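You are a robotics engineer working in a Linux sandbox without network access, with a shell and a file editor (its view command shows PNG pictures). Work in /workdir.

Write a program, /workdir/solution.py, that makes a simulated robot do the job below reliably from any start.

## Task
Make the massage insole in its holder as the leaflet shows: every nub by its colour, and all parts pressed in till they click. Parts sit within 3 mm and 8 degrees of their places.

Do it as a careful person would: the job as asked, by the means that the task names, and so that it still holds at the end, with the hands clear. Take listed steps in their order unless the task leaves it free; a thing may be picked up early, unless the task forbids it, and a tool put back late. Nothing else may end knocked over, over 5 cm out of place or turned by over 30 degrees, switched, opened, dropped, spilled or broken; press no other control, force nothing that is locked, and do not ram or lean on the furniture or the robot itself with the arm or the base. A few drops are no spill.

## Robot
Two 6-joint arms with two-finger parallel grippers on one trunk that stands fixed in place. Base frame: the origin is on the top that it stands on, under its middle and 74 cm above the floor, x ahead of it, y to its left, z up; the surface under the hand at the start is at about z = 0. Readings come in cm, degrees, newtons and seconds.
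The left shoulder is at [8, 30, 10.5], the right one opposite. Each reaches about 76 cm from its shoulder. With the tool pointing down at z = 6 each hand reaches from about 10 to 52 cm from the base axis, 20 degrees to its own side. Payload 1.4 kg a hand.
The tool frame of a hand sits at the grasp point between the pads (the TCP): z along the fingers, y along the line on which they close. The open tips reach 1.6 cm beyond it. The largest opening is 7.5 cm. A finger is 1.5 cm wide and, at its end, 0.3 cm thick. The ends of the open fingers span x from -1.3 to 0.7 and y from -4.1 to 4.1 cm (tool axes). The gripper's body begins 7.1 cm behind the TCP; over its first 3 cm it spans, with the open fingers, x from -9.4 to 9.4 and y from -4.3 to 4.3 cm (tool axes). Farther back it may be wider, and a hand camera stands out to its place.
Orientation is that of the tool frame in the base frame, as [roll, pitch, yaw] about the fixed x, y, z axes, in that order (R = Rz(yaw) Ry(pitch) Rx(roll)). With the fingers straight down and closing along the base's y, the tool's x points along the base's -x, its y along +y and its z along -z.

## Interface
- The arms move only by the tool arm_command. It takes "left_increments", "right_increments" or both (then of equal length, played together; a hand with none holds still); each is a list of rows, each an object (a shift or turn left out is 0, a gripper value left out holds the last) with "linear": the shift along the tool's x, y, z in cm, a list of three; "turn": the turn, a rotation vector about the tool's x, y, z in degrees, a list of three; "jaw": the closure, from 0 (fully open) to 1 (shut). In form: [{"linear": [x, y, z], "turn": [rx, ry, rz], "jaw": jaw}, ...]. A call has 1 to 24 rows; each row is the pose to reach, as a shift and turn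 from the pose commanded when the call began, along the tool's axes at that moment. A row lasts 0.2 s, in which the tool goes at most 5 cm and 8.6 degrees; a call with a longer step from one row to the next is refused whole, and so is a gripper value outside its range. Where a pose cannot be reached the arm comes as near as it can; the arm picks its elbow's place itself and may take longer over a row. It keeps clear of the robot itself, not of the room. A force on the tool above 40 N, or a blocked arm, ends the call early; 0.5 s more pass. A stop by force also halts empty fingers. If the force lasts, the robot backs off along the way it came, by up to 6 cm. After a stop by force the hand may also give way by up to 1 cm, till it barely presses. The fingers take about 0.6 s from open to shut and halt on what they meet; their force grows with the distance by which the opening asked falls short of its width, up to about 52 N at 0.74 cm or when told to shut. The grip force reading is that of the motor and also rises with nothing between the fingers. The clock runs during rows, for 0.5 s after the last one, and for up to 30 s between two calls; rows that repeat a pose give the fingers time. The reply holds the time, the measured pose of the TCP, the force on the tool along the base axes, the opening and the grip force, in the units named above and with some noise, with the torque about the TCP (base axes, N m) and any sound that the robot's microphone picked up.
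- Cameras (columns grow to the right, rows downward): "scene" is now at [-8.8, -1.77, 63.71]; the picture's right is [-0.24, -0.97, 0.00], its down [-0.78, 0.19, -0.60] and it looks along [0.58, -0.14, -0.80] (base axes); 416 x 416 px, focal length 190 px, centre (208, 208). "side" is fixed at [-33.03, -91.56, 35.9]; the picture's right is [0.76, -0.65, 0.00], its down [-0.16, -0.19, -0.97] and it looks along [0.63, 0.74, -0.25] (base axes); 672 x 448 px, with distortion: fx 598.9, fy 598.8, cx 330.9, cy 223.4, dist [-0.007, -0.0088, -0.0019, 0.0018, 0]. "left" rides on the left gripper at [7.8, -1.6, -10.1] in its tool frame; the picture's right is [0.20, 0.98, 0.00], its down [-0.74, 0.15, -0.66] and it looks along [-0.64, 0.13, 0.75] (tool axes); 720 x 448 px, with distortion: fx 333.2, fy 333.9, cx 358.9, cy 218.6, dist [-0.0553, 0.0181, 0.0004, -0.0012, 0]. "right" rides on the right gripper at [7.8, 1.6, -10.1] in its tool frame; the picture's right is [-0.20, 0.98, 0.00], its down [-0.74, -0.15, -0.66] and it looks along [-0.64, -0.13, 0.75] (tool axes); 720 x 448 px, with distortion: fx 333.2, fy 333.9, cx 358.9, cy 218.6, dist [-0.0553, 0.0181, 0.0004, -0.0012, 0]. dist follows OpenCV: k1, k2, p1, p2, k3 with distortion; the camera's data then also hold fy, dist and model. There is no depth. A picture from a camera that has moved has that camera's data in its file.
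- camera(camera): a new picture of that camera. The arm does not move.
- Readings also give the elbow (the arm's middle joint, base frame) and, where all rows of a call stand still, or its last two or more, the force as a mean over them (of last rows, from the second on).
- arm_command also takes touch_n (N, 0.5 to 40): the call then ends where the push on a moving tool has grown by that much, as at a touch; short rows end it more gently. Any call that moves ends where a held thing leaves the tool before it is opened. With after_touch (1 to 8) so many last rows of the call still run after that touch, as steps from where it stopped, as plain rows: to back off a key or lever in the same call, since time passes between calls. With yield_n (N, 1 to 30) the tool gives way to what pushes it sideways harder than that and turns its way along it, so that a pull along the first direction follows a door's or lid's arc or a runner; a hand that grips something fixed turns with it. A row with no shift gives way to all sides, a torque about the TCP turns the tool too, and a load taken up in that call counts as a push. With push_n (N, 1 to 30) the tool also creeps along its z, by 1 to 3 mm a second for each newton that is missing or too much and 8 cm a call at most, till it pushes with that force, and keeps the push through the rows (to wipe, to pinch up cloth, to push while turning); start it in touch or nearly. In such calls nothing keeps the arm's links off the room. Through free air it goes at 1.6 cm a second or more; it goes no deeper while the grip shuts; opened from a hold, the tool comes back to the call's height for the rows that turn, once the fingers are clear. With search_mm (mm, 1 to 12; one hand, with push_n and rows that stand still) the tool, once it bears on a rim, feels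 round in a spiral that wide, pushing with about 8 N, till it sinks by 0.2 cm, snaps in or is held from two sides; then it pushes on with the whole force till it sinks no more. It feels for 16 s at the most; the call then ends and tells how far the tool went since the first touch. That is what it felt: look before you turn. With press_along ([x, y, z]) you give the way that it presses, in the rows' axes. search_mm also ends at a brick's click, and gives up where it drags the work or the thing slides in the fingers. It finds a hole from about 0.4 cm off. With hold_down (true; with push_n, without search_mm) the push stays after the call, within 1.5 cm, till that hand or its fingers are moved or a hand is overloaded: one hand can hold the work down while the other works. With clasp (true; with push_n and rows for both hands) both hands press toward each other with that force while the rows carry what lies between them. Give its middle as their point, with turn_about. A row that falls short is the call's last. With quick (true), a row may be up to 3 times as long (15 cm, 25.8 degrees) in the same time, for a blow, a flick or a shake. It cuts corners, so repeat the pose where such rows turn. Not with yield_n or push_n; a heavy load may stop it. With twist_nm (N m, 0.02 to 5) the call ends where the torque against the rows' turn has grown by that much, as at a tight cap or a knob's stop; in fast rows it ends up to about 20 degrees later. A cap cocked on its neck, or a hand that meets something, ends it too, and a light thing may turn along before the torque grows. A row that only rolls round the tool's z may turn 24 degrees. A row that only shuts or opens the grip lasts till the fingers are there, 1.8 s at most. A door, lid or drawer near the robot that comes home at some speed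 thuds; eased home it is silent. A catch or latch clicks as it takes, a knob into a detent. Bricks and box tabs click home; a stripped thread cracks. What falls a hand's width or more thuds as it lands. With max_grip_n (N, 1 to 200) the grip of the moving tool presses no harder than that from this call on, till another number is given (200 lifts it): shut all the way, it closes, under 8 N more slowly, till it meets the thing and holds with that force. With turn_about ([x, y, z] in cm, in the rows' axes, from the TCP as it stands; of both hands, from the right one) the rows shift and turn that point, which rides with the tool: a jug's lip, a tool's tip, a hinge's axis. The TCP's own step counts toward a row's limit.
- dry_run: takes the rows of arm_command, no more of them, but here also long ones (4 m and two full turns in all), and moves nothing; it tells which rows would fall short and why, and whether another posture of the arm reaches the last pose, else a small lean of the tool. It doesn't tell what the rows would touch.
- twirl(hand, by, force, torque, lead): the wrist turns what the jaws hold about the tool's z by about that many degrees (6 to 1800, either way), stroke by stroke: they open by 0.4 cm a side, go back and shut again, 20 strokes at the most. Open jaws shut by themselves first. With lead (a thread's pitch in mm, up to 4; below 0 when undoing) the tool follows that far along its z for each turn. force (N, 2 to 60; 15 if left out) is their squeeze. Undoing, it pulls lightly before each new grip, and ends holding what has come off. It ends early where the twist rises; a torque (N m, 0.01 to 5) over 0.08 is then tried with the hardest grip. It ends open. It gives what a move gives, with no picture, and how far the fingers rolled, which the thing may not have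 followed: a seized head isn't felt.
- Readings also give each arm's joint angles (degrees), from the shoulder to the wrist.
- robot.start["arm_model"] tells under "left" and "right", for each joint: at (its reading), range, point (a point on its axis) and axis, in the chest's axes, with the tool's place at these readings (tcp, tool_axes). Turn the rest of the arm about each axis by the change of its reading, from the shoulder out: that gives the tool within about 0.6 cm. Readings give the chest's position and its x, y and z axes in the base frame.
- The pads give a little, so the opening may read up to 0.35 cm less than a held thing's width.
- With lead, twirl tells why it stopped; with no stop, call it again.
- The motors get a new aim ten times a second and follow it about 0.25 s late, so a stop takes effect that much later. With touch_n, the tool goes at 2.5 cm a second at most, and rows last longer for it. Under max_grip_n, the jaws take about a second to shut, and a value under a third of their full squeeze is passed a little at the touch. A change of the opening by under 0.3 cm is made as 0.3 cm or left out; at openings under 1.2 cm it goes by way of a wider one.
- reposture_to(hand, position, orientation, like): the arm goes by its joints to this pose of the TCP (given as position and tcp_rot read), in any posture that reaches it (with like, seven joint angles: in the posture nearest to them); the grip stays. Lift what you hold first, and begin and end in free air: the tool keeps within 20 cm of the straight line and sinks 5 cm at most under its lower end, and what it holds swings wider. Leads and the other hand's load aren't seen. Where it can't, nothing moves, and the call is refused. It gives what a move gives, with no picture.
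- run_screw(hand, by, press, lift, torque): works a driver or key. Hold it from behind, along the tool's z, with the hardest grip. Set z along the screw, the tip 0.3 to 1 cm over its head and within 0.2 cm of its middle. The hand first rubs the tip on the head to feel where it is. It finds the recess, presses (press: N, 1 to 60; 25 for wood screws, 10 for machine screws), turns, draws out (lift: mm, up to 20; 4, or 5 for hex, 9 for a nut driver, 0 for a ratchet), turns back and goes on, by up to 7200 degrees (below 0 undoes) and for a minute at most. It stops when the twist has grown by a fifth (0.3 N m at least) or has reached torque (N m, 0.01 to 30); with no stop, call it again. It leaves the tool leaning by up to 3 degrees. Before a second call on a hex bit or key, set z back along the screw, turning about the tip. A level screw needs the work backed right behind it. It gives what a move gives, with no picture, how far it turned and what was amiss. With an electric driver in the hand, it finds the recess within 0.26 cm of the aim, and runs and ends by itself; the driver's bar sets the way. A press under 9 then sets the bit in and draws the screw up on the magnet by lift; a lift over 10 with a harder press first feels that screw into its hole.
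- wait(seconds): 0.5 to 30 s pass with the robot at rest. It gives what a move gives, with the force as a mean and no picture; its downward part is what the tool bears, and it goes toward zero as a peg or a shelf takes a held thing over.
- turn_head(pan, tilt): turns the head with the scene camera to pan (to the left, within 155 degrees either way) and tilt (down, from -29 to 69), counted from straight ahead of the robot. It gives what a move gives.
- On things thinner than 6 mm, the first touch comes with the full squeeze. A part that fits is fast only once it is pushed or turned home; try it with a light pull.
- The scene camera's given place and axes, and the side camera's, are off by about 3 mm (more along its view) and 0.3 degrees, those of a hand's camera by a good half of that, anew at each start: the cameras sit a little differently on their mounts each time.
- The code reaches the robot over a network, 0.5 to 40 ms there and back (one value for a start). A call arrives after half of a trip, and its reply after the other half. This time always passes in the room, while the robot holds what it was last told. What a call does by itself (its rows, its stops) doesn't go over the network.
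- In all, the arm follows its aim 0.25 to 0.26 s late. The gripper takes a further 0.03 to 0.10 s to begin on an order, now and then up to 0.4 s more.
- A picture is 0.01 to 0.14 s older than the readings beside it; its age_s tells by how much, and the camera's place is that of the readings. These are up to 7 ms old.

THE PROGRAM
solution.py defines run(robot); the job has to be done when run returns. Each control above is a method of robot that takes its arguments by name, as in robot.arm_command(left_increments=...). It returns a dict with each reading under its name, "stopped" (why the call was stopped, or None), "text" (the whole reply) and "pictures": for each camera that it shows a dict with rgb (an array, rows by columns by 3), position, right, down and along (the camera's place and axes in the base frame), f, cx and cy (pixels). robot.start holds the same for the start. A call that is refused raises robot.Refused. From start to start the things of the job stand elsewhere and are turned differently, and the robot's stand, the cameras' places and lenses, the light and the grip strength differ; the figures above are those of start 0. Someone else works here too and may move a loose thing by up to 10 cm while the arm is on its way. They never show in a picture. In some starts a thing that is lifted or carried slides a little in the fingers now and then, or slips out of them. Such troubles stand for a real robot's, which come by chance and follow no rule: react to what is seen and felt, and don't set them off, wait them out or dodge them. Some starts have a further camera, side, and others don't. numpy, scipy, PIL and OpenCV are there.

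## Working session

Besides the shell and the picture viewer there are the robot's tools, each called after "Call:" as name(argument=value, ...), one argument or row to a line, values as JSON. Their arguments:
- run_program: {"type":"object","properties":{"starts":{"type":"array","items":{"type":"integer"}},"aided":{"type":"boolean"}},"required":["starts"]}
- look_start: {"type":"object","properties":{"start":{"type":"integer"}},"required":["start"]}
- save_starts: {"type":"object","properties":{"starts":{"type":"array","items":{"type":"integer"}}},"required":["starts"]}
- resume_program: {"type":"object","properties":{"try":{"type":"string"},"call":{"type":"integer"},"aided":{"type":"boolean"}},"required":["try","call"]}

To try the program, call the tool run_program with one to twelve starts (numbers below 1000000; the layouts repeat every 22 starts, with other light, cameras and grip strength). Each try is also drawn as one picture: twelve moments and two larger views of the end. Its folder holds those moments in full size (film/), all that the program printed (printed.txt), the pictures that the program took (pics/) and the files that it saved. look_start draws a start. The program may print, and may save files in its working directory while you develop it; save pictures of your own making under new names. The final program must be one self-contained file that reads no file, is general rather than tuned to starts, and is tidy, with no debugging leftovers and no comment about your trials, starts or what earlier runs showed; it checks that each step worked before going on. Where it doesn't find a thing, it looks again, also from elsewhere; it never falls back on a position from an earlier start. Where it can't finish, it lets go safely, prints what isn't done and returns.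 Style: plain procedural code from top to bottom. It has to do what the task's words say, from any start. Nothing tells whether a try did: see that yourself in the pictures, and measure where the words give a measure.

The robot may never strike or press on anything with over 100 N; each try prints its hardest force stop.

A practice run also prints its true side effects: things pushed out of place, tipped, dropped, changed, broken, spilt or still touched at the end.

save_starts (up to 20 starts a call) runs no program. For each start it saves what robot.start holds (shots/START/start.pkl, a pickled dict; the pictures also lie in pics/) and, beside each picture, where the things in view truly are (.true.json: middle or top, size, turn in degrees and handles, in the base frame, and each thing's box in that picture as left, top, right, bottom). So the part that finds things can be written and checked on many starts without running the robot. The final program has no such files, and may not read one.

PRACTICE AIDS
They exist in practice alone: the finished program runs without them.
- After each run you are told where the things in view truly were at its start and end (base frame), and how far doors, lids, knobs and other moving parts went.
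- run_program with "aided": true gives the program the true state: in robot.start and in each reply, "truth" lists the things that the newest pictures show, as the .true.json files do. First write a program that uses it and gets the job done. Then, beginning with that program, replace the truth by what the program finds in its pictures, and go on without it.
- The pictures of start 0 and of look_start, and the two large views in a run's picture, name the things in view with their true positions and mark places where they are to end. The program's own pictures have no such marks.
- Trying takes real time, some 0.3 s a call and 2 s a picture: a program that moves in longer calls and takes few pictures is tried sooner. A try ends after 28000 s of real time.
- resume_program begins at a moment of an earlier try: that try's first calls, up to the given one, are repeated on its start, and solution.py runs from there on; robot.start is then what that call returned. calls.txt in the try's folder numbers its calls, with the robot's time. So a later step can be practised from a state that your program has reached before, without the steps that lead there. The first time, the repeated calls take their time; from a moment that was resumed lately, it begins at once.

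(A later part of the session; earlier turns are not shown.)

```bash
cd /workdir/dev; cat p2_vision.py
```

```text
# ---------------------------------------------------------------- pictures

def make_view(picture, camera=None):
    """A picture with its lens and the pose of its camera (by default the pose given with it)."""
    if camera is None:
        camera = pose(picture['position'])
        axes = np.array([picture['right'], picture['down'], picture['along']]).T
        camera[:3, :3] = Rotation.from_matrix(axes).as_matrix()
    rgb = np.asarray(picture['rgb'], np.float32)
    return SimpleNamespace(rgb=rgb, grey=rgb.mean(2), soft=cv2.GaussianBlur(np.log(rgb + 10), (0, 0), 1.0),
                           camera=camera, clear=np.ones(rgb.shape[:2], np.uint8),
                           focal=np.array([picture['f'], picture.get('fy', picture['f'])]),
                           centre=np.array([picture['cx'], picture['cy']]),
                           dist=np.array(picture.get('dist', np.zeros(5)), float))


def project(view, points):
    local = (points - view.camera[:3, 3]) @ view.camera[:3, :3]
    depth = np.maximum(local[..., 2], 0.5 * np.hypot(local[..., 0], local[..., 1]) + 1e-6)
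    x, y = local[..., 0] / depth, local[..., 1] / depth
    k1, k2, p1, p2, k3 = view.dist
    r2 = x * x + y * y
    gain = 1 + r2 * (k1 + r2 * (k2 + r2 * k3))
    bent = [x * gain + 2 * p1 * x * y + p2 * (r2 + 2 * x * x), y * gain + p1 * (r2 + 2 * y * y) + 2 * p2 * x * y]
    return np.stack(bent, -1) * view.focal + view.centre


def on_level(view, pixel, z):
    """Where the ray through a pixel meets the level z."""
    normalised = np.reshape((np.asarray(pixel, float) - view.centre) / view.focal, (1, 1, 2))
    ray = view.camera[:3, :3] @ np.r_[cv2.undistortPoints(normalised, np.eye(3), view.dist).ravel(), 1]
    return view.camera[:3, 3] + ray * (z - view.camera[2, 3]) / min(ray[2], -0.01)


def sample(image, pixels):
    return cv2.remap(image, pixels.astype(np.float32), None, cv2.INTER_LINEAR, borderMode=cv2.BORDER_REPLICATE)


def in_sight(view, pixels, margin=3):
    height, width = view.clear.shape
    inside = np.all((pixels >= margin) & (pixels < (width - margin, height - margin)), axis=-1)
    columns, rows = np.moveaxis(np.clip(pixels, 0, (width - 1, height - 1)).astype(int), -1, 0)
    return inside & (view.clear[rows, columns] > 0)


def from_above(view, image, centre, radius, z, density):
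    """The image laid out on the level z round centre (columns along x, rows along y), and where it is valid."""
    steps = np.arange(-int(radius * density), int(radius * density) + 1) / density
    x, y = np.meshgrid(centre[0] + steps, centre[1] + steps)
    pixels = project(view, np.dstack([x, y, np.full_like(x, z)]))
    return sample(image, pixels), in_sight(view, pixels) & (x < TABLE_DEPTH)


# ---------------------------------------------------------------- shapes
# A contour is an array of rows (point, direction along it), with the thing on its left as seen by the camera.

def footbed_outline(count):
    spline = CubicSpline(np.arange(len(OUTLINE) + 1), OUTLINE + OUTLINE[:1], bc_type='periodic')
    steps = np.arange(count) * len(OUTLINE) / count
    along = spline(steps, 1)
    return np.c_[spline(steps), 0 * steps, along / np.linalg.norm(along, axis=1, keepdims=True), 0 * steps]


def straight_edges(corners, counts):
    rows = []
    for first, last, count in zip(np.array(corners), np.array(corners[1:]), counts):
        along = (last - first) / np.linalg.norm(last - first)
        rows += [np.r_[first + (last - first) * (k + 0.5) / count, along] for k in range(count)]
    return np.array(rows)


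def hole_rim(centre, radius, count, half_length=0.0):
    angles = (np.arange(count) + 0.5) * 2 * np.pi / count
    x = centre[0] + radius * np.cos(angles) + half_length * np.sign(np.cos(angles))
    return np.c_[x, centre[1] + radius * np.sin(angles), 0 * x, np.sin(angles), -np.cos(angles), 0 * x]


def footbed_contour(filled=()):
    rims = {HEEL_HOLE: hole_rim(HEEL_HOLE, 0.62, 16), ARCH_SLOT: hole_rim(ARCH_SLOT, 0.42, 20, 1.1)}
    rims.update({hole: hole_rim(hole, 0.31, 10) for hole in NUB_HOLES})
    return [footbed_outline(168)] + [rim for hole, rim in rims.items() if hole not in filled]


def turned(profile, stretch=1.0):
    """Points on a body turned from a profile of (radius, height) and stretched along x."""
    radius, height = np.transpose(profile)
    angle = np.linspace(0, 2 * np.pi, 36, endpoint=False)[:, None]
    return np.stack([stretch * radius * np.cos(angle), radius * np.sin(angle), height + 0 * angle], -1).reshape(-1, 3)


def silhouette(body, eye, count):
    """The contour of a convex body as seen from eye, which is given in the body's frame."""
    ahead = (body.mean(0) - eye) / np.linalg.norm(body.mean(0) - eye)
    right = np.cross(ahead, np.eye(3)[np.argmin(np.abs(ahead))])
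    seen = (body - eye) @ np.c_[right, np.cross(ahead, right)] / ((body - eye) @ ahead)[:, None]
    hull = cv2.convexHull(np.float32(seen * 1000), clockwise=True, returnPoints=False).ravel()
    hull = np.r_[hull, hull[0]]
    lengths = np.r_[0, np.cumsum(np.linalg.norm(np.diff(seen[hull], axis=0), axis=1))]

    def around(shares):
        return np.array([np.interp(shares % 1 * lengths[-1], lengths, column) for column in body[hull].T]).T

    shares = np.arange(count) / count
    along = around(shares + 0.01) - around(shares - 0.01)
    along -= np.outer(along @ ahead, ahead)
    return np.c_[around(shares), along / np.linalg.norm(along, axis=1, keepdims=True)]


def part_contour(part, eye):
    """The silhouettes of a part's head and stem, without what each covers of the other."""
    head, stem = silhouette(part.body, eye, 60), silhouette(part.stem, eye, 32)

    def beside(rows, other):
        outward = np.cross(other[:, :3] - eye, other[:, 3:])
        return rows[np.max((rows[:, :3] - eye) @ outward.T, axis=1) > 0]

    return [np.vstack([beside(head, stem), beside(stem, head)])]


def board_contour(eye, occupied):
    """The board's rim, the sockets' feet and the nubs in them. The board's frame lies on the sockets' tops."""
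    contours = [straight_edges([BOARD_RIM[k - 1], BOARD_RIM[k]], [18]) for k in range(4)]
    for socket in SOCKETS:
        shift = np.r_[socket, 0, 0, 0, 0]
        foot = silhouette(turned(SOCKET), eye - shift[:3], 24)
        top = silhouette(turned(NUB), eye - shift[:3], 24) if socket in occupied else hole_rim((0, 0), 0.33, 10)
        contours.append(np.vstack([foot[foot[:, 2] < -0.2], top]) + shift)
    return contours


# ---------------------------------------------------------------- finding and fitting

def edge_strength(rise, kind):
    """How much a rise in red, green and blue, going outward, looks like the edge of a thing of some shade."""
    return np.sqrt(np.mean(rise ** 2, -1)) if kind == 'any' else -rise @ SHADES[kind]


def normals(view, points, ahead):
    """The pixels of a contour, and the outward direction at each."""
    pixels = project(view, points)
    along = project(view, ahead) - pixels
    return pixels, along[:, ::-1] * (-1, 1) / (np.linalg.norm(along, axis=1, keepdims=True) + 1e-9)


def find_edges(view, points, ahead, kind, reach):
    """Across a contour, look for the edge within reach pixels: its offset and contrast at each point."""
    pixels, across = normals(view, points, ahead)
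    along = across[:, ::-1] * (1, -1)
    steps = np.arange(-reach - 4, reach + 4.1, 0.5)
    lines = pixels[:, None] + across[:, None] * steps[:, None]
    profiles = sum(sample(view.rgb, lines + k * along[:, None]) for k in (-1, 0, 1)) / 3
    profiles /= profiles.mean(2).max(1)[:, None, None] + 10
    if kind == 'line':
        response = -12 * gaussian_filter1d(profiles.mean(2), 3, order=2, axis=1)
    else:
        response = edge_strength(4 * gaussian_filter1d(profiles, 2, order=1, axis=1), kind)
    before, here, after = response[:, :-2], response[:, 1:-1], response[:, 2:]
    peaks = (here >= before) & (here > after) & (np.abs(steps[1:-1]) <= reach)
    best = np.arange(len(pixels)), np.argmax(peaks * here * np.exp(-0.5 * (steps[1:-1] / reach) ** 2), axis=1)
    between = 0.25 * (before - after)[best] / np.minimum((before - 2 * here + after)[best], -1e-6)
    return pixels, across, steps[1:-1][best[1]] + between.clip(-0.5, 0.5), (here * peaks)[best]


def slide(view, pixels, across, kind, reach):
    """Shift a contour as a whole, by up to reach pixels, to where it lies best on edges. Gives shift and score."""
    shifts = np.stack(np.meshgrid(*[np.arange(-reach, reach + 1)] * 2), -1).reshape(-1, 1, 2)
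    rise = sample(view.soft, pixels + shifts + 1.5 * across) - sample(view.soft, pixels + shifts - 1.5 * across)
    scores = np.tanh(edge_strength(rise, kind) / 0.25).mean(1)
    best = np.argmax(scores * (1 - 0.15 * np.sum(shifts[:, 0] ** 2, 1) / reach ** 2))
    return shifts[best, 0], scores[best]


def fit(view, shape, guess, spread, kind, reaches=(12, 8, 5, 3, 2, 2), slides=0):
    """Lay a shape onto the picture's edges, starting from a guessed pose that is good to spread (shifts, turns).

    shape(eye) gives a list of contours. In the first rounds (slides) each of them is matched as a whole.
    The result has the pose, its covariance, and the number and share of the visible points that lie on an edge.
    """
    change, stiffness = np.zeros(6), np.diag(1 / np.square(spread))
    result = SimpleNamespace(pose=guess, covariance=np.linalg.inv(stiffness), count=0, share=0.0)
    for turn, reach in enumerate(reaches):
        frame = nudged(guess, change)
        contours = shape(apply(np.linalg.inv(frame), view.camera[:3, 3]))
        rows = np.vstack([np.c_[contour, np.full(len(contour), index)] for index, contour in enumerate(contours)])
        rows = rows[in_sight(view, project(view, apply(frame, rows[:, :3])))]
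        if len(rows) < 6:
            return result
        points, ahead = rows[:, :3], rows[:, :3] + 0.05 * rows[:, 3:6]
        pixels, across, offsets, contrast = find_edges(view, apply(frame, points), apply(frame, ahead), kind, reach)
        for index in np.unique(rows[:, 6]) if turn < slides else []:
            part = rows[:, 6] == index
            shift, score = slide(view, pixels[part], across[part], kind, reach)
            offsets[part], contrast[part] = across[part] @ shift, score * 0.15 * part.sum() / len(contours[int(index)])
        moved = [project(view, apply(nudged(guess, change + 0.01 * unit), points)) for unit in np.eye(6)]
        slopes = np.sum((np.array(moved) - pixels) * across, axis=2).T / 0.01
        trust = np.clip((contrast - 0.02) / 0.08, 0, 1) / (0.25 * reach) ** 2
        step = np.zeros(6)
        for _ in range(6):
            weights = trust / (1 + ((offsets - slopes @ step) / (0.3 * reach + 0.1)) ** 2) ** 2
            information = (slopes.T * weights) @ slopes + stiffness
            step = np.linalg.solve(information, (slopes.T * weights) @ offsets - stiffness @ change)
        change += step
    matched = (np.abs(offsets - slopes @ step) < 1.0) & (contrast > 0.03)
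    return SimpleNamespace(pose=nudged(guess, change), covariance=np.linalg.inv(information),
                           count=int(matched.sum()), share=matched.mean())


def best_placement(maps, marks, centre, radius, z, yaws, density):
    """Slide and turn a set of marks over score maps. marks(yaw) gives rows (x, y, index of the map)."""
    size, span = maps[0].shape[0], 2 * int(radius * density) + 1
    corner, best = (size - span) // 2, (-np.inf, None)
    for yaw in yaws:
        rows = marks(yaw)
        total = np.zeros((span, span), np.float32)
        for x, y, index in rows:
            row, column = corner + int(round(y * density)), corner + int(round(x * density))
            total += maps[int(index)][row:row + span, column:column + span]
        _, score, _, place = cv2.minMaxLoc(total)
        if score / len(rows) > best[0]:
            best = score / len(rows), flat(*(centre[:2] + (np.array(place) - span // 2) / density), z, yaw)
    return best


def find_outline(view, kind, centre, radius, z, yaws):
    """Search for the footbed's outline: a bright shape, or the holder's white line. Gives a score and a pose."""
    density = 3 if radius > 15 else 5
    image, valid = from_above(view, np.log(view.grey + 10), centre, radius + 14, z, 2 * density)
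    image = cv2.GaussianBlur(image, (0, 0), 1.2)
    valid = cv2.erode(valid.astype(np.uint8), np.ones((9, 9)))

    def shifted(angle, distance):
        shift = np.float32([[1, 0, -np.cos(angle) * distance], [0, 1, -np.sin(angle) * distance]])
        return cv2.warpAffine(image, shift, image.shape[::-1], borderMode=cv2.BORDER_REPLICATE)

    maps = []
    for angle in np.arange(16) * np.pi / 8:
        outside, inside = shifted(angle, 4), shifted(angle, -4)
        score = (inside - outside) / 0.4 if kind == 'bright' else (image - np.maximum(inside, outside)) / 0.12
        score = cv2.dilate(np.clip(score, 0, 1) * valid, np.ones((3, 3)))
        maps.append(cv2.GaussianBlur(np.where(valid, score, 0.25).astype(np.float32), (0, 0), 1.0)[::2, ::2].copy())
    outline = footbed_outline(56)

    def marks(yaw):
        outward = np.degrees(np.arctan2(outline[:, 4], outline[:, 3])) - 90 + yaw
        return np.c_[apply(flat(0, 0, 0, yaw), outline[:, :3])[:, :2], np.round(outward / 22.5) % 16]

    return best_placement(maps, marks, centre, radius, z, yaws, density)


def find_board(view, centre, radius, z, yaws):
    """Search for the grid of nubs and sockets, as spots that stand out. Gives a score and a pose."""
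    density = 4
    image, valid = from_above(view, np.log(view.rgb + 10), centre, radius + 15, z + 0.4, density)
    ground = cv2.medianBlur(np.uint8(image * 45), 15) / np.float32(45)
    spots = np.linalg.norm(cv2.GaussianBlur(image - ground, (0, 0), 1.2), axis=2)
    around = cv2.dilate(spots, np.uint8(np.abs(np.hypot(*np.mgrid[-11:12, -11:12]) - 10) < 1))
    score = cv2.GaussianBlur(cv2.dilate(np.clip((spots - around) / 0.3, 0, 1), np.ones((3, 3))), (0, 0), 1.0)
    score = np.where(valid, score, 0.25).astype(np.float32)
    sockets = np.c_[SOCKETS, np.zeros(len(SOCKETS))]
    return best_placement([score], lambda yaw: apply(flat(0, 0, 0, yaw), sockets), centre, radius, z, yaws, density)


def chroma(image):
    """Colours free of brightness, from a picture of logarithms."""
    return image[..., :2] - image[..., 2:]


def colour_of(view, frame):
    """The colour of the nub that stands at a pose, or None if it is hidden."""
    spots = project(view, apply(frame, turned([(0.15, 0.7), (0.3, 0.7)])))
    seen = np.median(chroma(sample(view.soft, spots[None]))[0], axis=0)
    if in_sight(view, spots).all():
        return min(COLOURS, key=lambda colour: np.linalg.norm(seen - COLOURS[colour]))


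def find_pad(view, colour, half_size, centre, radius, z, yaws):
    """Search for a patch of a pad's colour and size. Gives a score and a pose."""
    density = 5
    image, valid = from_above(view, view.soft, centre, radius + 5, z + 0.6, density)
    tint = np.where(valid, image @ SHADES[colour], np.nan)
    score = np.nan_to_num(np.clip((tint - np.nanmedian(np.r_[tint.ravel(), 0])) / 0.3, 0, 1)).astype(np.float32)
    rings = np.vstack([turned([(size, 0)])[::2] * (*half_size, 0) + (0, 0, size > 1) for size in (0.4, 0.8, 1.4)])
    return best_placement([1.5 * score, -2 * score], lambda yaw: apply(flat(0, 0, 0, yaw), rings), centre, radius, z,
                          yaws if half_size[0] > half_size[1] + 0.1 else [np.mean(yaws)], density)


def taken(places, known):
    """Which places are those of known things, and not well above them."""
    offsets = places[..., None, :] - known
    return np.any((np.hypot(offsets[..., 0], offsets[..., 1]) < 0.9) & (offsets[..., 2] < 1), axis=-1)


def find_spots(views, part, centre, radius, known):
    """Places round centre where the views agree on a patch of a part's colour and size, the likeliest first."""
    steps = np.arange(-radius, radius, 0.25)
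    places = np.stack(np.meshgrid(centre[0] + steps, centre[1] + steps, np.arange(0.6, 4.3, 0.4)), -1)
    places = places.reshape(len(steps), -1, 3)
    ring, scores = turned([(1, 0)])[::3, :2], 1.0 * (places[..., 0] < TABLE_DEPTH) * ~taken(places, known)
    for view in views:
        tint, pixels = view.soft @ np.float32(SHADES[part.colour]), project(view, places)
        scale = view.focal / ((places - view.camera[:3, 3]) @ view.camera[:3, 2]).clip(1)[..., None]
        inner, outer = (np.array([sample(tint, pixels + size * scale * point) for point in ring])
                        for size in (0.65 * part.half_size[1], 1.35 * part.half_size[0]))
        contrast = np.mean(np.tanh((np.minimum(inner, inner.mean(0)) - outer) / 0.25).clip(0), 0)
        scores *= np.where(in_sight(view, pixels), contrast, 0.25)
    spots = []
    for _ in range(6):
        spots.append(places.reshape(-1, 3)[scores.argmax()])
        scores[np.linalg.norm((places - spots[-1])[..., :2], axis=-1) < 0.4 + part.half_size[1]] = 0
    return spots


def evidence(views, part, frame, reach):
    """How much of a part's contour at a pose the views bear out, less what they miss."""
    total = 0
    for view in views:
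        rows = part_contour(part, apply(np.linalg.inv(frame), view.camera[:3, 3]))[0]
        pixels, across = normals(view, apply(frame, rows[:, :3]), apply(frame, rows[:, :3] + 0.05 * rows[:, 3:]))
        if in_sight(view, pixels).mean() > 0.7:
            total += max(slide(view, pixels, across, part.colour, reach)[1] - 0.4, 0) * len(rows) / 60
    return total / len(views)


def fit_loose(views, part, middle, slant):
    """The pose of a part whose head is about at middle, and whose axis is about at that slant."""
    frame = max([flat(*middle, yaw) @ pose(turn=(0, slant, 0)) @ pose((0, 0, -MIDDLE)) for yaw in range(0, 360, 15)],
                key=lambda seed: evidence(views, part, seed, 8))
    noise = np.diag(np.square([0.1, 0.1, 0.1, 1, 1, 1]))
    for reaches, turn in (((14, 8, 5, 3), 10), ((6, 4, 2, 2), 5)):
        fits = [fit(view, lambda eye: part_contour(part, eye), frame, [0.4] * 3 + [turn] * 3, part.colour, reaches)
                for view in views]
        weights = [np.linalg.inv(found.covariance + noise) * (found.share ** 2 + 0.001) for found in fits]
        change = sum(weight @ difference(found.pose, frame) for weight, found in zip(weights, fits))
        frame = nudged(frame, np.linalg.solve(sum(weights), change))
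    return frame
```

```bash
cd /workdir/dev; cat p3_arm.py p4_things.py
```

```text
# ---------------------------------------------------------------- the arms
# The joints trail their command by LAG, and truly stand off their readings by offsets that are learnt from pictures.

class Trouble(Exception):
    """A step can't be done."""


class Lost(Exception):
    """A part is neither in the fingers nor where it was. The argument is a place near which it may lie."""


def read(arm, reply):
    tool = pose(reply[arm.name + '_position'])
    tool[:3, :3] = Rotation.from_euler('xyz', reply[arm.name + '_tcp_rot'], degrees=True).as_matrix()
    arm.joints, arm.gap, arm.reply = inverse(arm.side, tool), reply[arm.name + '_finger_gap'], reply
    for sound in re.findall('snap|click|pop', ' '.join(re.findall('heard.*', reply['text']))):
        arm.clicked = sound != 'pop'
    if arm.gap < 0.5 * arm.load or arm.load and 'left the tool' in (reply['stopped'] or ''):
        arm.aim, arm.synced, arm.load = arm.joints, False, 0
        raise Lost(hand(arm)[:3, 3])


def make_arm(robot, name):
    side = SIDES[name]
    mount = pose(np.multiply(CAMERA_PLACE, (1, side, 1)))
    mount[:3, :3] = Rotation.from_matrix(np.multiply(CAMERA_AXES, [[side, 1, 1], [1, side, side], [side, 1, 1]])).as_matrix()
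    arm = SimpleNamespace(robot=robot, name=name, side=side, mount=mount, offsets=np.zeros(6), synced=False,
                          clicked=False, load=0, covariance=np.diag(np.square([0.2, 1.5, 1.5, 2.5, 2.0, 3.0])))
    read(arm, robot.start)
    arm.aim = arm.joints
    arm.park = flat(6, 30 * side, 0, PARK_SWING * side) @ hand_pose((PARK_RADIUS, 0, PARK_HEIGHT), 0, 15)
    return arm


def hand(arm):
    """The true pose of the tool, as far as it is known."""
    return forward(arm.side, arm.joints + arm.offsets)


def margin(arm, frame):
    """How far from its end the most strained joint stays at a pose."""
    joints = inverse(arm.side, frame) - arm.offsets
    return min(np.min(joints - JOINT_LOW), np.min(JOINT_HIGH - joints))


def bearing(arm, point):
    return np.degrees(np.arctan2(point[1] - 30 * arm.side, point[0] - 6))


def within_reach(arm, frame):
    """The pose, with the fingers leant away from the arm's base as far as it takes to reach it."""
    angle = np.radians(bearing(arm, frame[:3, 3]))
    leant = [nudged(frame, lean * np.array([0, 0, 0, np.sin(angle), -np.cos(angle), 0])) for lean in range(0, 40, 2)]
    return max(leant, key=lambda option: min(margin(arm, option), 2))


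def viewpoint(arm, target, distance, yaw=None):
    """A pose from which the hand's camera sees the target above the fingertips."""
    yaw = bearing(arm, target) if yaw is None else yaw
    options = [hand_pose(target, yaw, tilt, apply(arm.mount, (0, -0.3 * distance, 0.95 * distance)))
               for tilt in range(-10, 41, 5)]
    return max(options, key=lambda option: min(margin(arm, option), 3))


def lag(joints):
    return LAG + (0, np.clip((joints[1] - 30) / 100, 0, 0.4), 0, 0, 0, 0)


def send(arm, aims, jaw=None, **options):
    """Command the sets of joint angles in turn, with rows between them where they lie far apart."""
    steps = []
    for first, last in zip([arm.aim] + aims, aims):
        change = difference(forward(arm.side, last), forward(arm.side, first))
        count = int(max(np.linalg.norm(change[:3]) / 4.6, np.linalg.norm(change[3:]) / 8)) + 1
        steps += list(np.linspace(first, last, count + 1)[1:])
    for first in range(0, len(steps), 24):
        back, rows = np.linalg.inv(forward(arm.side, arm.aim)), []
        for arm.aim in steps[first:first + 24]:
            step = difference(back @ forward(arm.side, arm.aim), np.eye(4))
            rows.append({'linear': step[:3].tolist(), 'turn': step[3:].tolist()} | ({} if jaw is None else {'jaw': jaw}))
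        reply = arm.robot.arm_command(**{arm.name + '_increments': rows}, **options)
        read(arm, reply)
        if reply['stopped'] or 'out of reach' in reply['text']:
            arm.aim, arm.synced = arm.joints, False
            break
    return reply


def path(arm, start, goal, pace):
    """Poses from start to goal that swing round the arm's base, at most pace apart."""
    base = pose((6, 30 * arm.side, 0))
    first, last = (complex(*(frame - base)[:2, 3]) for frame in (start, goal))
    swing = np.degrees(np.angle(last / first))

    def swung(share):
        return base @ flat(0, 0, 0, swing * share) @ np.linalg.inv(base)

    change = difference(swung(-1) @ goal, start)
    length = np.hypot(np.linalg.norm(change[:3]), np.radians(swing) * max(abs(first), abs(last)))
    turn = np.linalg.norm(change[3:] + (0, 0, swing))
    count = int(max(length / pace, turn / 5.5)) + 1
    shares = np.arange(1, count + 1) / count
    if count > 2:
        shares = np.r_[shares[:-1], 1 - 0.35 / count, 1]
    return [swung(share) @ nudged(start, change * share) for share in shares]


def drive(arm, goal, jaw=None, pace=3.2, **options):
    """Go to a pose, each joint's command leading it by its lag."""
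    joints, slack, aims = arm.joints, arm.aim - arm.joints, []
    for frame in path(arm, hand(arm), goal, pace):
        if margin(arm, frame) < 0:
            frame = within_reach(arm, frame)
        wanted = inverse(arm.side, frame) - arm.offsets
        slack = np.clip(slack + 6 * (wanted - joints), -lag(wanted), lag(wanted))
        joints = wanted
        aims.append(wanted + slack)
    return send(arm, aims, jaw, **options)


def synchronise(arm):
    """A stop leaves the commanded pose unknown. In free air, command a known one."""
    if not arm.synced:
        aim = forward(arm.side, arm.aim)
        orientation = Rotation.from_matrix(aim[:3, :3]).as_euler('xyz', degrees=True)
        with suppress(arm.robot.Refused):
            read(arm, arm.robot.reposture_to(hand=arm.name, position=aim[:3, 3].tolist(),
                                             orientation=orientation.tolist(),
                                             like=arm.reply[arm.name + '_joint angles']))
            arm.synced = True


def travel(arm, goal, jaw=None, height=8.0):
    """Rise, cross over the work, and come down to a pose in free air. Tells whether the arm got there."""
    here = hand(arm)
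    far = np.linalg.norm(difference(goal, here)[:2]) > 1.5 or not arm.synced
    stops = [raised(frame, height - frame[2, 3]) for frame in (here, goal) if far and frame[2, 3] < height - 1]
    for stop in stops + [goal]:
        for _ in range(3):
            if drive(arm, stop, jaw if stop is goal else None)['stopped']:
                return False
            if np.abs(arm.aim - arm.joints).max() > 3:
                arm.aim, arm.synced = arm.joints, False
            if np.linalg.norm(difference(stop, hand(arm))[:3]) < 1.5:
                break
        else:
            return False
        if hand(arm)[2, 3] > height - 1.5:
            synchronise(arm)
    return True


def parked(arm):
    return np.linalg.norm(difference(arm.park, hand(arm))[:3]) < 3


def park(arm):
    """Swing the arm out of the way of the other one and of the head's camera."""
    if not parked(arm):
        travel(arm, arm.park, height=PARK_HEIGHT - 2)


def lower(arm, goal, point, tolerance):
    """Come down to a pose, anew till a point of the tool lies within tolerance of its place, along the tool's axes."""
    bias = np.zeros(3)
    for _ in range(4):
        drive(arm, pose(bias) @ goal, pace=0.8)
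        miss = apply(goal, point) - apply(hand(arm), point)
        if np.all(np.abs(apply(np.linalg.inv(levelled(goal)), goal[:3, 3] + miss)) < tolerance):
            return True
        bias += 0.6 * miss
        drive(arm, raised(goal, 1.5))
        if miss[2] < -0.7:
            break
    return False


def wrist_step(arm, tip, target):
    """The turns of the shoulder and the wrist's joints that take a frame on the tool to a place and heading."""
    slopes = jacobian(arm.side, arm.joints + arm.offsets, tip[:3, 3])[np.ix_([0, 1, 2, 5], [1, 3, 4, 5])]
    return np.linalg.solve(slopes, difference(target, hand(arm) @ tip)[[0, 1, 2, 5]])


def poise(arm, tip, target, height):
    """Hold a frame on the tool so that the shoulder alone would lower it by height onto the target.

    The wrist sticks and slips, so it always comes in from the same side, anew till it is there.
    """
    rise = jacobian(arm.side, arm.joints + arm.offsets, tip[:3, 3])[2, 1]
    lift = wrist_step(arm, tip, target)[0] + height / rise
    upper = arm.joints[:3] + (0, lift + np.clip(3 * lift, -1.2, 0.4), 0)
    aims = [np.r_[(arm.aim[:3] + upper) / 2, arm.joints[3:]], np.r_[upper, arm.joints[3:]]]
    for attempt in range(4):
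        wrist = arm.joints[3:] + wrist_step(arm, tip, target)[1:] + 0.85 * LAG[3:]
        send(arm, aims + [np.r_[upper, wrist - run_up] for run_up in (1.2, 1.8, 1.8, 1.2, 0.6, 0.0)])
        short = wrist_step(arm, tip, target)
        say('poise short', short, 'height %.2f' % (-short[0] * rise))  #DBG
        if np.hypot(*short[1:3]) < 0.16 + 0.04 * attempt or not arm.synced:
            return
        aims = []


def leaning(arm, point, force):
    """How far the joints' commands must lead them to push a point of the tool straight down."""
    return -force * np.degrees(jacobian(arm.side, arm.joints + arm.offsets, point)[2]) / 100 / STIFFNESS


def probe(arm, point, depth):
    """Lower a point of the tool by the shoulder alone, then push on lightly."""
    start = np.r_[arm.joints[0], arm.aim[1], arm.joints[2:]]
    landed = start.copy()
    landed[1] = arm.joints[1] + 0.75 - depth / jacobian(arm.side, arm.joints + arm.offsets, point)[2, 1]
    push = leaning(arm, point, 5)
    send(arm, list(np.linspace(start, landed, 4)) + [landed + share * push for share in (0.3, 0.65, 1)])


def press(arm, point, force):
    """Push a point of the tool straight down, and ease off again."""
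    pushing = arm.joints + leaning(arm, point, force)
    send(arm, list(np.linspace(arm.aim, pushing, 7)[1:]) + [pushing] * 2)
    send(arm, list(np.linspace(arm.aim, arm.joints, 4)[1:]))


def jaw_for(gap):
    return float(np.clip(1 - gap / 7.5, 0, 1))


def set_jaw(arm, gap, **options):
    return send(arm, [arm.aim], jaw_for(gap), **options)


def let_go(arm, widening=0.8):
    arm.load = 0
    set_jaw(arm, arm.gap + widening)
    drive(arm, raised(hand(arm), 3), pace=1.0)


def calibrate_camera(arm):
    """Find how the camera sits on the hand from the outline of the wide open fingers."""
    view = make_view(arm.robot.camera(camera=arm.name)['pictures'][arm.name], arm.mount)
    contours = [straight_edges(np.multiply(FINGER, (1, side, 1))[::side], [12, 12, 3, 4, 20][::side])
                for side in (1, -1)]
    found = fit(view, lambda eye: contours, np.eye(4), [0.2] * 6, 'black')
    if found.share > 0.65:
        arm.mount = np.linalg.inv(found.pose) @ arm.mount
    return found.share > 0.65


def hide(view, points, margin=4):
    """Mark the part of the picture that a convex thing covers."""
    hull = cv2.convexHull(project(view, points).astype(np.int32))
    cv2.fillConvexPoly(view.clear, hull, 0)
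    cv2.polylines(view.clear, [hull], True, 0, 2 * margin)


def look(arm):
    view = make_view(arm.robot.camera(camera=arm.name)['pictures'][arm.name], hand(arm) @ arm.mount)
    finger = np.array(FINGER + FINGER_ROOT) - (0, (7.5 - arm.gap) / 2, 0)
    for side in (1, -1):
        hide(view, apply(hand(arm), finger * (1, side, 1)))
    view.clear[335:, 80:640] = 0
    return view


def learn(arm, found, z):
    """Learn the joint offsets from a thing that lies level at height z."""
    local = np.linalg.inv(hand(arm)) @ found.pose

    def misfit(offsets):
        frame = forward(arm.side, arm.joints + offsets) @ local
        return np.r_[frame[2, 3] - z, np.degrees([-frame[1, 2], frame[0, 2]])]

    slopes = np.array([misfit(arm.offsets + 0.01 * unit) - misfit(arm.offsets) for unit in np.eye(6)]).T / 0.01
    arm.covariance = arm.covariance + np.eye(6) * 0.05 ** 2
    noise = 0.12 ** 2 * slopes @ slopes.T + 4 * found.covariance[2:5, 2:5] + np.diag([0.03, 0.1, 0.1]) ** 2
    gain = arm.covariance @ slopes.T @ np.linalg.inv(slopes @ arm.covariance @ slopes.T + noise)
    arm.offsets = arm.offsets - gain @ misfit(arm.offsets)
    arm.covariance = arm.covariance - gain @ slopes @ arm.covariance


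# ---------------------------------------------------------------- keeping track of things
# Each arm remembers where it saw a thing, and from which joint angles, so that its own errors cancel.

def make_thing(name, z, shape, kind, search, least, **more):
    """A thing to look for. Unless it has fallen, it lies level at height z."""
    thing = SimpleNamespace(name=name, z=z, shape=shape, kind=kind, search=search, least=least, slides=0,
                            large=True, fallen=False, rough=None, seen={})
    vars(thing).update(more)
    return thing


def make_pad(name, colour, body):
    return make_thing(name, SOCKET_TOP, lambda eye: [silhouette(body, eye, 60)], colour,
                      lambda view, *area: find_pad(view, colour, body[:, :2].max(0), *area), 30, large=False)


def where(arm, thing):
    if arm.name not in thing.seen:
        return thing.rough
    joints, local = thing.seen[arm.name]
    return forward(arm.side, joints + arm.offsets) @ local


def remember(arm, thing, frame):
    thing.seen[arm.name] = arm.joints, np.linalg.inv(hand(arm)) @ frame


def sight(work, arm, thing, view):
    """Find a thing in a picture: where it was, else round about. Tells whether it was found."""
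    last, lean = where(arm, thing), 6 if thing.fallen else 3
    for radius, turn in ((0, 0), (4, 8), (18, 40))[arm.name not in thing.seen:3 if thing.search else 1]:
        guess, spread, reaches = last, [0.5, 0.5, 0.5, 1, 1, 1], (16, 8, 5, 3, 2, 2)
        if radius:
            guess = thing.search(view, last[:2, 3], radius, thing.z, yaw_of(last) + np.arange(-turn, turn + 1, 2))[1]
            spread, reaches = [1, 1, 1, lean, lean, 3], (22, 14, 10, 6, 4, 2, 2)
        if not thing.large:
            spread = np.r_[spread[:2], 0.25, 0.5, 0.5, spread[5]]
        elif not radius and np.abs(arm.joints - thing.seen[arm.name][0]).max() < 8:
            spread = [0.15, 0.15, 0.1, 0.3, 0.3, 0.3]
        masked = copy(view)
        masked.clear = view.clear.copy()
        for part in work.parts if thing is work.bed else []:
            if part.seated:
                hide(masked, apply(guess @ part.seat, part.body), 6)
        found = fit(masked, thing.shape, guess, spread, thing.kind, reaches, thing.slides)
        least = thing.least if radius else min(thing.least, 25)
        if found.share > (0.6 if thing.fallen else 0.75) and found.count > least and (thing.fallen or slant_of(found.pose) < 10):
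            if np.linalg.norm(difference(found.pose, last)[:2]) > 3:
                thing.seen = {}
                say('NOTE moved', thing.name, difference(found.pose, last)[:2])  #DBG
            remember(arm, thing, found.pose)
            if thing.large and not thing.fallen:
                learn(arm, found, thing.z)
            place = where(arm, thing)
            thing.rough = place if thing.fallen else flat(*place[:2, 3], thing.z, yaw_of(place))
            for socket in work.nubs if thing is work.board else []:
                work.nubs[socket] = colour_of(view, found.pose @ pose((*socket, 0))) or work.nubs[socket]
            return True
    return False


def survey(work, things):
    """Search the whole table for things with the head's camera. What is hidden keeps its last known place."""
    view = make_view(work.robot.camera(camera='scene')['pictures']['scene'])
    for thing in things:
        score, place = thing.search(view, np.array([28.0, 0.0]), 48, thing.z, np.arange(-42, 43, 3))
        say('survey', thing.name, '%.2f' % score, place[:3, 3], '%.0f' % yaw_of(place))  #DBG
        thing.seen = {}
        if score > (0.3 if thing.large else 0.55) and place[0, 3] > 8:
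            thing.rough = place


def bring(work, arm, goal, jaw=None, height=8.0):
    """Park the other arm and travel to a pose."""
    for other in work.arms:
        if other is not arm:
            park(other)
    work.arm, height = arm, PARK_HEIGHT - 2 if parked(arm) else height
    if not (travel(arm, goal, jaw, height) or travel(arm, goal, jaw, height + 3)):
        raise Trouble(f'the {arm.name} arm is blocked')


def look_at(work, arm, target, distance, turn):
    bring(work, arm, viewpoint(arm, target, distance, bearing(arm, target) + turn), None if arm.load else 0.0, 11)
    return look(arm)


def locate(work, arm, thing):
    """Look for a thing from above, from more than one side, and with the head's camera if that fails."""
    for attempt, (distance, turn) in enumerate(((27, 0), (36, 30), (30, 0), (36, -30))):
        if attempt == 2:
            park(arm)
            survey(work, [thing])
        if sight(work, arm, thing, look_at(work, arm, thing.rough[:3, 3], distance, turn)):
            return
    raise Trouble(f'the {thing.name} is not to be found') if thing.large else Lost(thing.rough[:3, 3])


def best_of(options):
    return max(options, key=lambda option: option.score)


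def scan(work, part, place, distance, radius):
    """Search round a place for a loose part, from three sides. Gives the evidence for it and its pose."""
    arm, target = work.arm, np.r_[place[:2], max(place[2], 2)]
    views = [look_at(work, arm, target, distance, turn) for turn in (40, -40, 0)]
    for thing in (work.bed, work.board):
        if arm.name in thing.seen and np.linalg.norm(thing.rough[:3, 3] - target) < 22:
            sight(work, arm, thing, views[-1])
    sockets = [(*socket, MIDDLE if socket in work.nubs else -0.9) for socket in SOCKETS]
    seats = [apply(other.seat, (0, 0, MIDDLE)) for other in work.parts
             if other.seated or part.nub and other.colour == 'green']
    known = np.vstack([apply(where(arm, work.board), sockets), apply(where(arm, work.bed), seats)])
    found = []
    for spot, slant in product(find_spots(views, part, target, radius, known), (0, 90) if part.nub else (0,)):
        frame = fit_loose(views, part, spot, slant)
        doubt = taken(apply(frame, (0, 0, MIDDLE)), known) + 0.004 * abs(slant_of(frame) - slant) * part.nub
        found.append(SimpleNamespace(score=evidence(views, part, frame, 10) - doubt, pose=frame))
    say('scan', part.name, np.array([option.score for option in found]), apply(best_of(found).pose, (0, 0, MIDDLE)), 'slant %.0f heading %.0f' % (slant_of(best_of(found).pose), heading_of(best_of(found).pose)))  #DBG
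    return best_of(found)
```

```bash
cd /workdir/dev; cat p5_grips.py
```

```text
# ---------------------------------------------------------------- gripping

@dataclass
class Grip:
    way: str  # 'upright', or for a nub that lies on its side 'shifting' and then 'upending'
    arm: SimpleNamespace
    taking: np.ndarray  # the tool's pose in the part's frame, as planned
    width: float  # of the part, between the fingers
    seat: np.ndarray  # the pose that the part is to get, in the frame of the footbed or the holder
    score: float
    grasped: np.ndarray = None  # the part's pose in the tool's frame when the fingers shut
    held: np.ndarray = None  # the same, as last seen


def grip_pose(seat, yaw, tilt):
    """The tool's pose with the fingertips round a seat and just clear of it."""
    return hand_pose(apply(flat(*seat, yaw), (0.01 * tilt - 0.52, 0, 0.24)), yaw, tilt, FINGER_CORNER)


def comfort(arm, tool):
    """How well a pose suits an arm: off the ends of its joints, elbow bent, clear of both arms' bases."""
    joints = inverse(arm.side, tool) - arm.offsets
    camera = np.hypot(*(apply(tool, arm.mount[:3, 3])[:2] - (6, 30 * arm.side)))
    other = np.hypot(*(tool[:2, 3] - (6, -30 * arm.side)))
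    return (min(margin(arm, tool), 5) + 0.15 * min(inverse(arm.side, raised(tool, 2))[2], 45) + min(camera - 13, 0)
            + 0.1 * min(other - 25, 0) - 0.01 * abs(joints[5]))


def crowding(work, tool, width):
    """How much closer than they should the fingers come to the seated parts. The pose is in the footbed's frame."""
    fingers = apply(tool, [(x, side * (width / 2 + 0.45), 0.7) for x in np.linspace(-1.3, 0.7, 6) for side in (1, -1)])
    gaps = [(np.linalg.norm((fingers - part.seat[:3, 3])[:, :2] / part.half_size, axis=1).min() - 1) * part.half_size[1]
            for part in work.parts if part.seated]
    return 0.5 - min(gaps + [0.5])


def ease_of_taking(work, arm, part, tool, width):
    if not part.loose:
        return comfort(arm, tool)
    blocked = sum(abs(tool[:3, 1] @ closing) > 0.85 for closing in part.blocked)
    return comfort(arm, tool) - 15 * crowding(work, np.linalg.inv(work.bed.rough) @ tool, width + 0.5) - 10 * blocked


def plan_upright(work, arm, part, source, base):
    """Choose an arm's grip for a part that stands at the pose source. Its seat lies in the frame base."""
    options = []
    for tilt in range(0, 37, 3):
        grips = [(grip_pose(part.grip_at, turn, tilt), width) for turn, width in zip(part.turns, part.widths)]
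        taking = np.array([ease_of_taking(work, arm, part, source @ grip, width) for grip, width in grips])
        seating = np.array([comfort(arm, base @ part.seat @ grip) - 15 * crowding(work, part.seat @ grip, width)
                            for grip, width in grips])
        if not part.nub:
            taking = seating = np.minimum(taking, seating)
        score = min(taking.max(), seating.max()) + 0.1 * (taking.max() + seating.max()) - 0.08 * tilt
        turn = part.turns[seating.argmax()] - part.turns[taking.argmax()]
        options.append(Grip('upright', arm, *grips[taking.argmax()], part.seat @ flat(0, 0, 0, turn), score))
    return best_of(options)


def raking_pose(middle, heading):
    """A pose that takes a lying nub aslant from behind its head, so that it can be turned upright in the air."""
    return hand_pose(middle, heading, RAKE, (0.25, 0, 1.35))


def plan_upending(work, arm, part, source, base):
    """Choose the grip for a nub that lies ready on a ledge."""
    taking = np.linalg.inv(source) @ raking_pose(apply(source, (0, 0, MIDDLE)), heading_of(source))
    options = []
    for turn in range(0, 360, 10):
        seat = part.seat @ flat(0, 0, 0, turn) @ pose(turn=-6 * taking[:3, 1])
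        score = comfort(arm, base @ seat @ taking) - 15 * crowding(work, seat @ taking, 1.2)
        options.append(Grip('upending', arm, taking, 1.2, seat, score))
    return best_of(options)


def plan_shifting(work, arm, part, source, base):
    """Choose the grip that brings a lying nub to a ledge, with its stem as near toward the toes as can be."""
    ledge = max(LEDGES, key=lambda ledge: comfort(arm, base @ raking_pose(ledge, 0)))
    options = []
    for turn, width, middle in ((0, 1.2, MIDDLE), (180, 1.2, MIDDLE), (90, 1.9, 0.25), (-90, 1.9, 0.25)):
        for tilt, heading in product((0, 10, 20), range(-105, 106, 15)):
            taking = hand_pose(apply(source, (0, 0, middle)), heading_of(source) + turn, tilt, (0.1, 0, 1.15))
            setting = hand_pose(ledge, heading + turn, tilt, (0.1, 0, 1.15))
            score = (min(ease_of_taking(work, arm, part, taking, width), comfort(arm, base @ setting))
                     - 0.05 * (tilt + abs(heading)) - 6 * width)
            taking = np.linalg.inv(source) @ taking
            options.append(Grip('shifting', arm, taking, width, setting @ np.linalg.inv(taking), score))
    return best_of(options)


def plan(work, part, source, base):
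    """Choose the arm and the grip for a part, by the way it stands or lies."""
    if slant_of(source) < 35:
        planner = plan_upright
    elif part.nub:
        planner = plan_upending if part.source is work.bed else plan_shifting
    else:
        raise Trouble(f'the {part.name} has turned over')
    arms = [work.arm] if part.loose or part.source.fallen else work.arms
    grip = best_of([planner(work, arm, part, source, base) for arm in arms])
    say('plan', part.name, grip.way, grip.arm.name, 'score %.1f' % grip.score, 'tilt %.0f' % (180 - slant_of(source @ grip.taking)), 'joints', inverse(grip.arm.side, source @ grip.taking), inverse(grip.arm.side, base @ grip.seat @ grip.taking))  #DBG
    if min(margin(grip.arm, frame @ grip.taking) for frame in (source, base @ grip.seat)) < -3:
        raise Trouble(f'no arm reaches both the {part.name} and its place')
    return grip


def next_socket(work, part):
    """The socket of the next nub of a part's colour."""
    sockets = [socket for colour in (part.colour, None) for socket in work.nubs if work.nubs[socket] == colour]
    if not sockets:
        raise Lost(work.board.rough[:3, 3])
    return sockets[0]


def reach_for(work, part):
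    """Bring the open fingers round a part. Gives the grip."""
    source, base = part.source, work.holder if part is work.parts[0] else work.bed
    for _ in range(10):
        if source is work.board:
            socket = next_socket(work, part)
            part.spot = pose((*socket, 0))
        grip = plan(work, part, source.rough @ part.spot, base.rough)
        arm = grip.arm
        unseen = [thing for thing in (base, source) if arm.name not in thing.seen]
        if unseen:
            locate(work, arm, unseen[0])
            continue
        opening = grip.width + (1.4 if part.nub else 2.0)
        bring(work, arm, raised(where(arm, source) @ part.spot @ grip.taking, 2.3), jaw_for(opening))
        if not sight(work, arm, source, look(arm)):
            if not source.search:
                break
            source.seen = {}
            continue
        goal = where(arm, source) @ part.spot @ grip.taking
        miss = difference(raised(goal, 2.3), hand(arm))
        if np.linalg.norm(miss[:3]) > 0.9 or np.linalg.norm(miss[3:]) > 6:
            continue
        if source is work.board and work.nubs[socket] != part.colour:
            continue
        if not lower(arm, goal, FINGER_CORNER, (0.25, 0.4, 0.16)):
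            part.blocked.append(goal[:3, 1])
        elif part.loose or sight(work, arm, source, look(arm)):
            if source is work.board:
                del work.nubs[socket]
            return grip
        drive(arm, raised(goal, 2.3))
    raise Lost(apply(source.rough, part.spot[:3, 3]))


def take(work, part):
    """Pick a part up. Gives the grip, with the part's pose in the tool's frame as held."""
    grip = reach_for(work, part)
    arm, part.blocked = grip.arm, []
    place, relaxed = where(arm, part.source) @ part.spot, 0.3 * arm.aim + 0.7 * arm.joints
    for _ in range(3):
        if send(arm, [relaxed] * 4, 1.0, max_grip_n=part.squeeze)[arm.name + '_finger_force'] > 0.75 * part.squeeze:
            break
    if not 0.6 * grip.width < arm.gap < grip.width + 0.25:
        let_go(arm, grip.width + 1.4 - arm.gap)
        raise Lost(place[:3, 3])
    grip.held = np.linalg.inv(hand(arm)) @ place
    say('held', grip.held[:3, 3], 'wanted', np.linalg.inv(grip.taking)[:3, 3])  #DBG
    grip.held[1, 3] -= apply(grip.held, part.grip_at)[1]
    grip.grasped, arm.load = grip.held, arm.gap
    drive(arm, raised(hand(arm), 3.5), pace=1.2)
    return grip


def look_in_hand(work, grip, part):
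    """Take a picture, measure the held part in it and mask it out."""
    arm = grip.arm
    view = look(arm)
    local = copy(view)
    local.camera = arm.mount
    if part is work.parts[0]:
        squash = np.array([1, min(arm.gap / grip.width, 1), 1])
        fits = [fit(local, lambda eye: [rows * np.tile(squash, 2) for rows in footbed_contour()], grip.held,
                    [0.4, 0.2, 0.4, 2, 4, 2], 'bright', (reach, 12, 8, 5, 3, 2, 2)) for reach in (20, 45)]
    else:
        spread = [0.05, 0.03, 0.05, 0.3, 0.3, 0.3] if part.source is work.board else [0.1, 0.05, 0.1, 0.4, 0.4, 1]
        fits = [fit(local, lambda eye: part_contour(part, eye), grip.grasped, scale, part.colour, reaches)
                for scale, reaches in ((spread, (8, 5, 3, 2, 2)), ([0.15, 0.08, 0.15, 0.5, 1, 4], (18, 12, 8, 5, 3, 2, 2)))]
    found = fits[int(fits[1].share > fits[0].share + 0.2)]
    if found.share > 0.6:
        if np.linalg.norm(difference(found.pose, grip.held)[:3]) > 0.2 or found is fits[1]: say('NOTE slid', found is fits[1], difference(found.pose, grip.held))  #DBG
        grip.held = found.pose
    else: say('NOTE lost in hand')  #DBG
    if part is work.parts[0]:
        cv2.fillPoly(view.clear, [project(local, apply(grip.held, part.body * (squash + 0.03))).astype(np.int32)], 0)
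    else:
        hide(local, apply(grip.held, np.vstack([part.body, part.stem])), 7)
    return view
```

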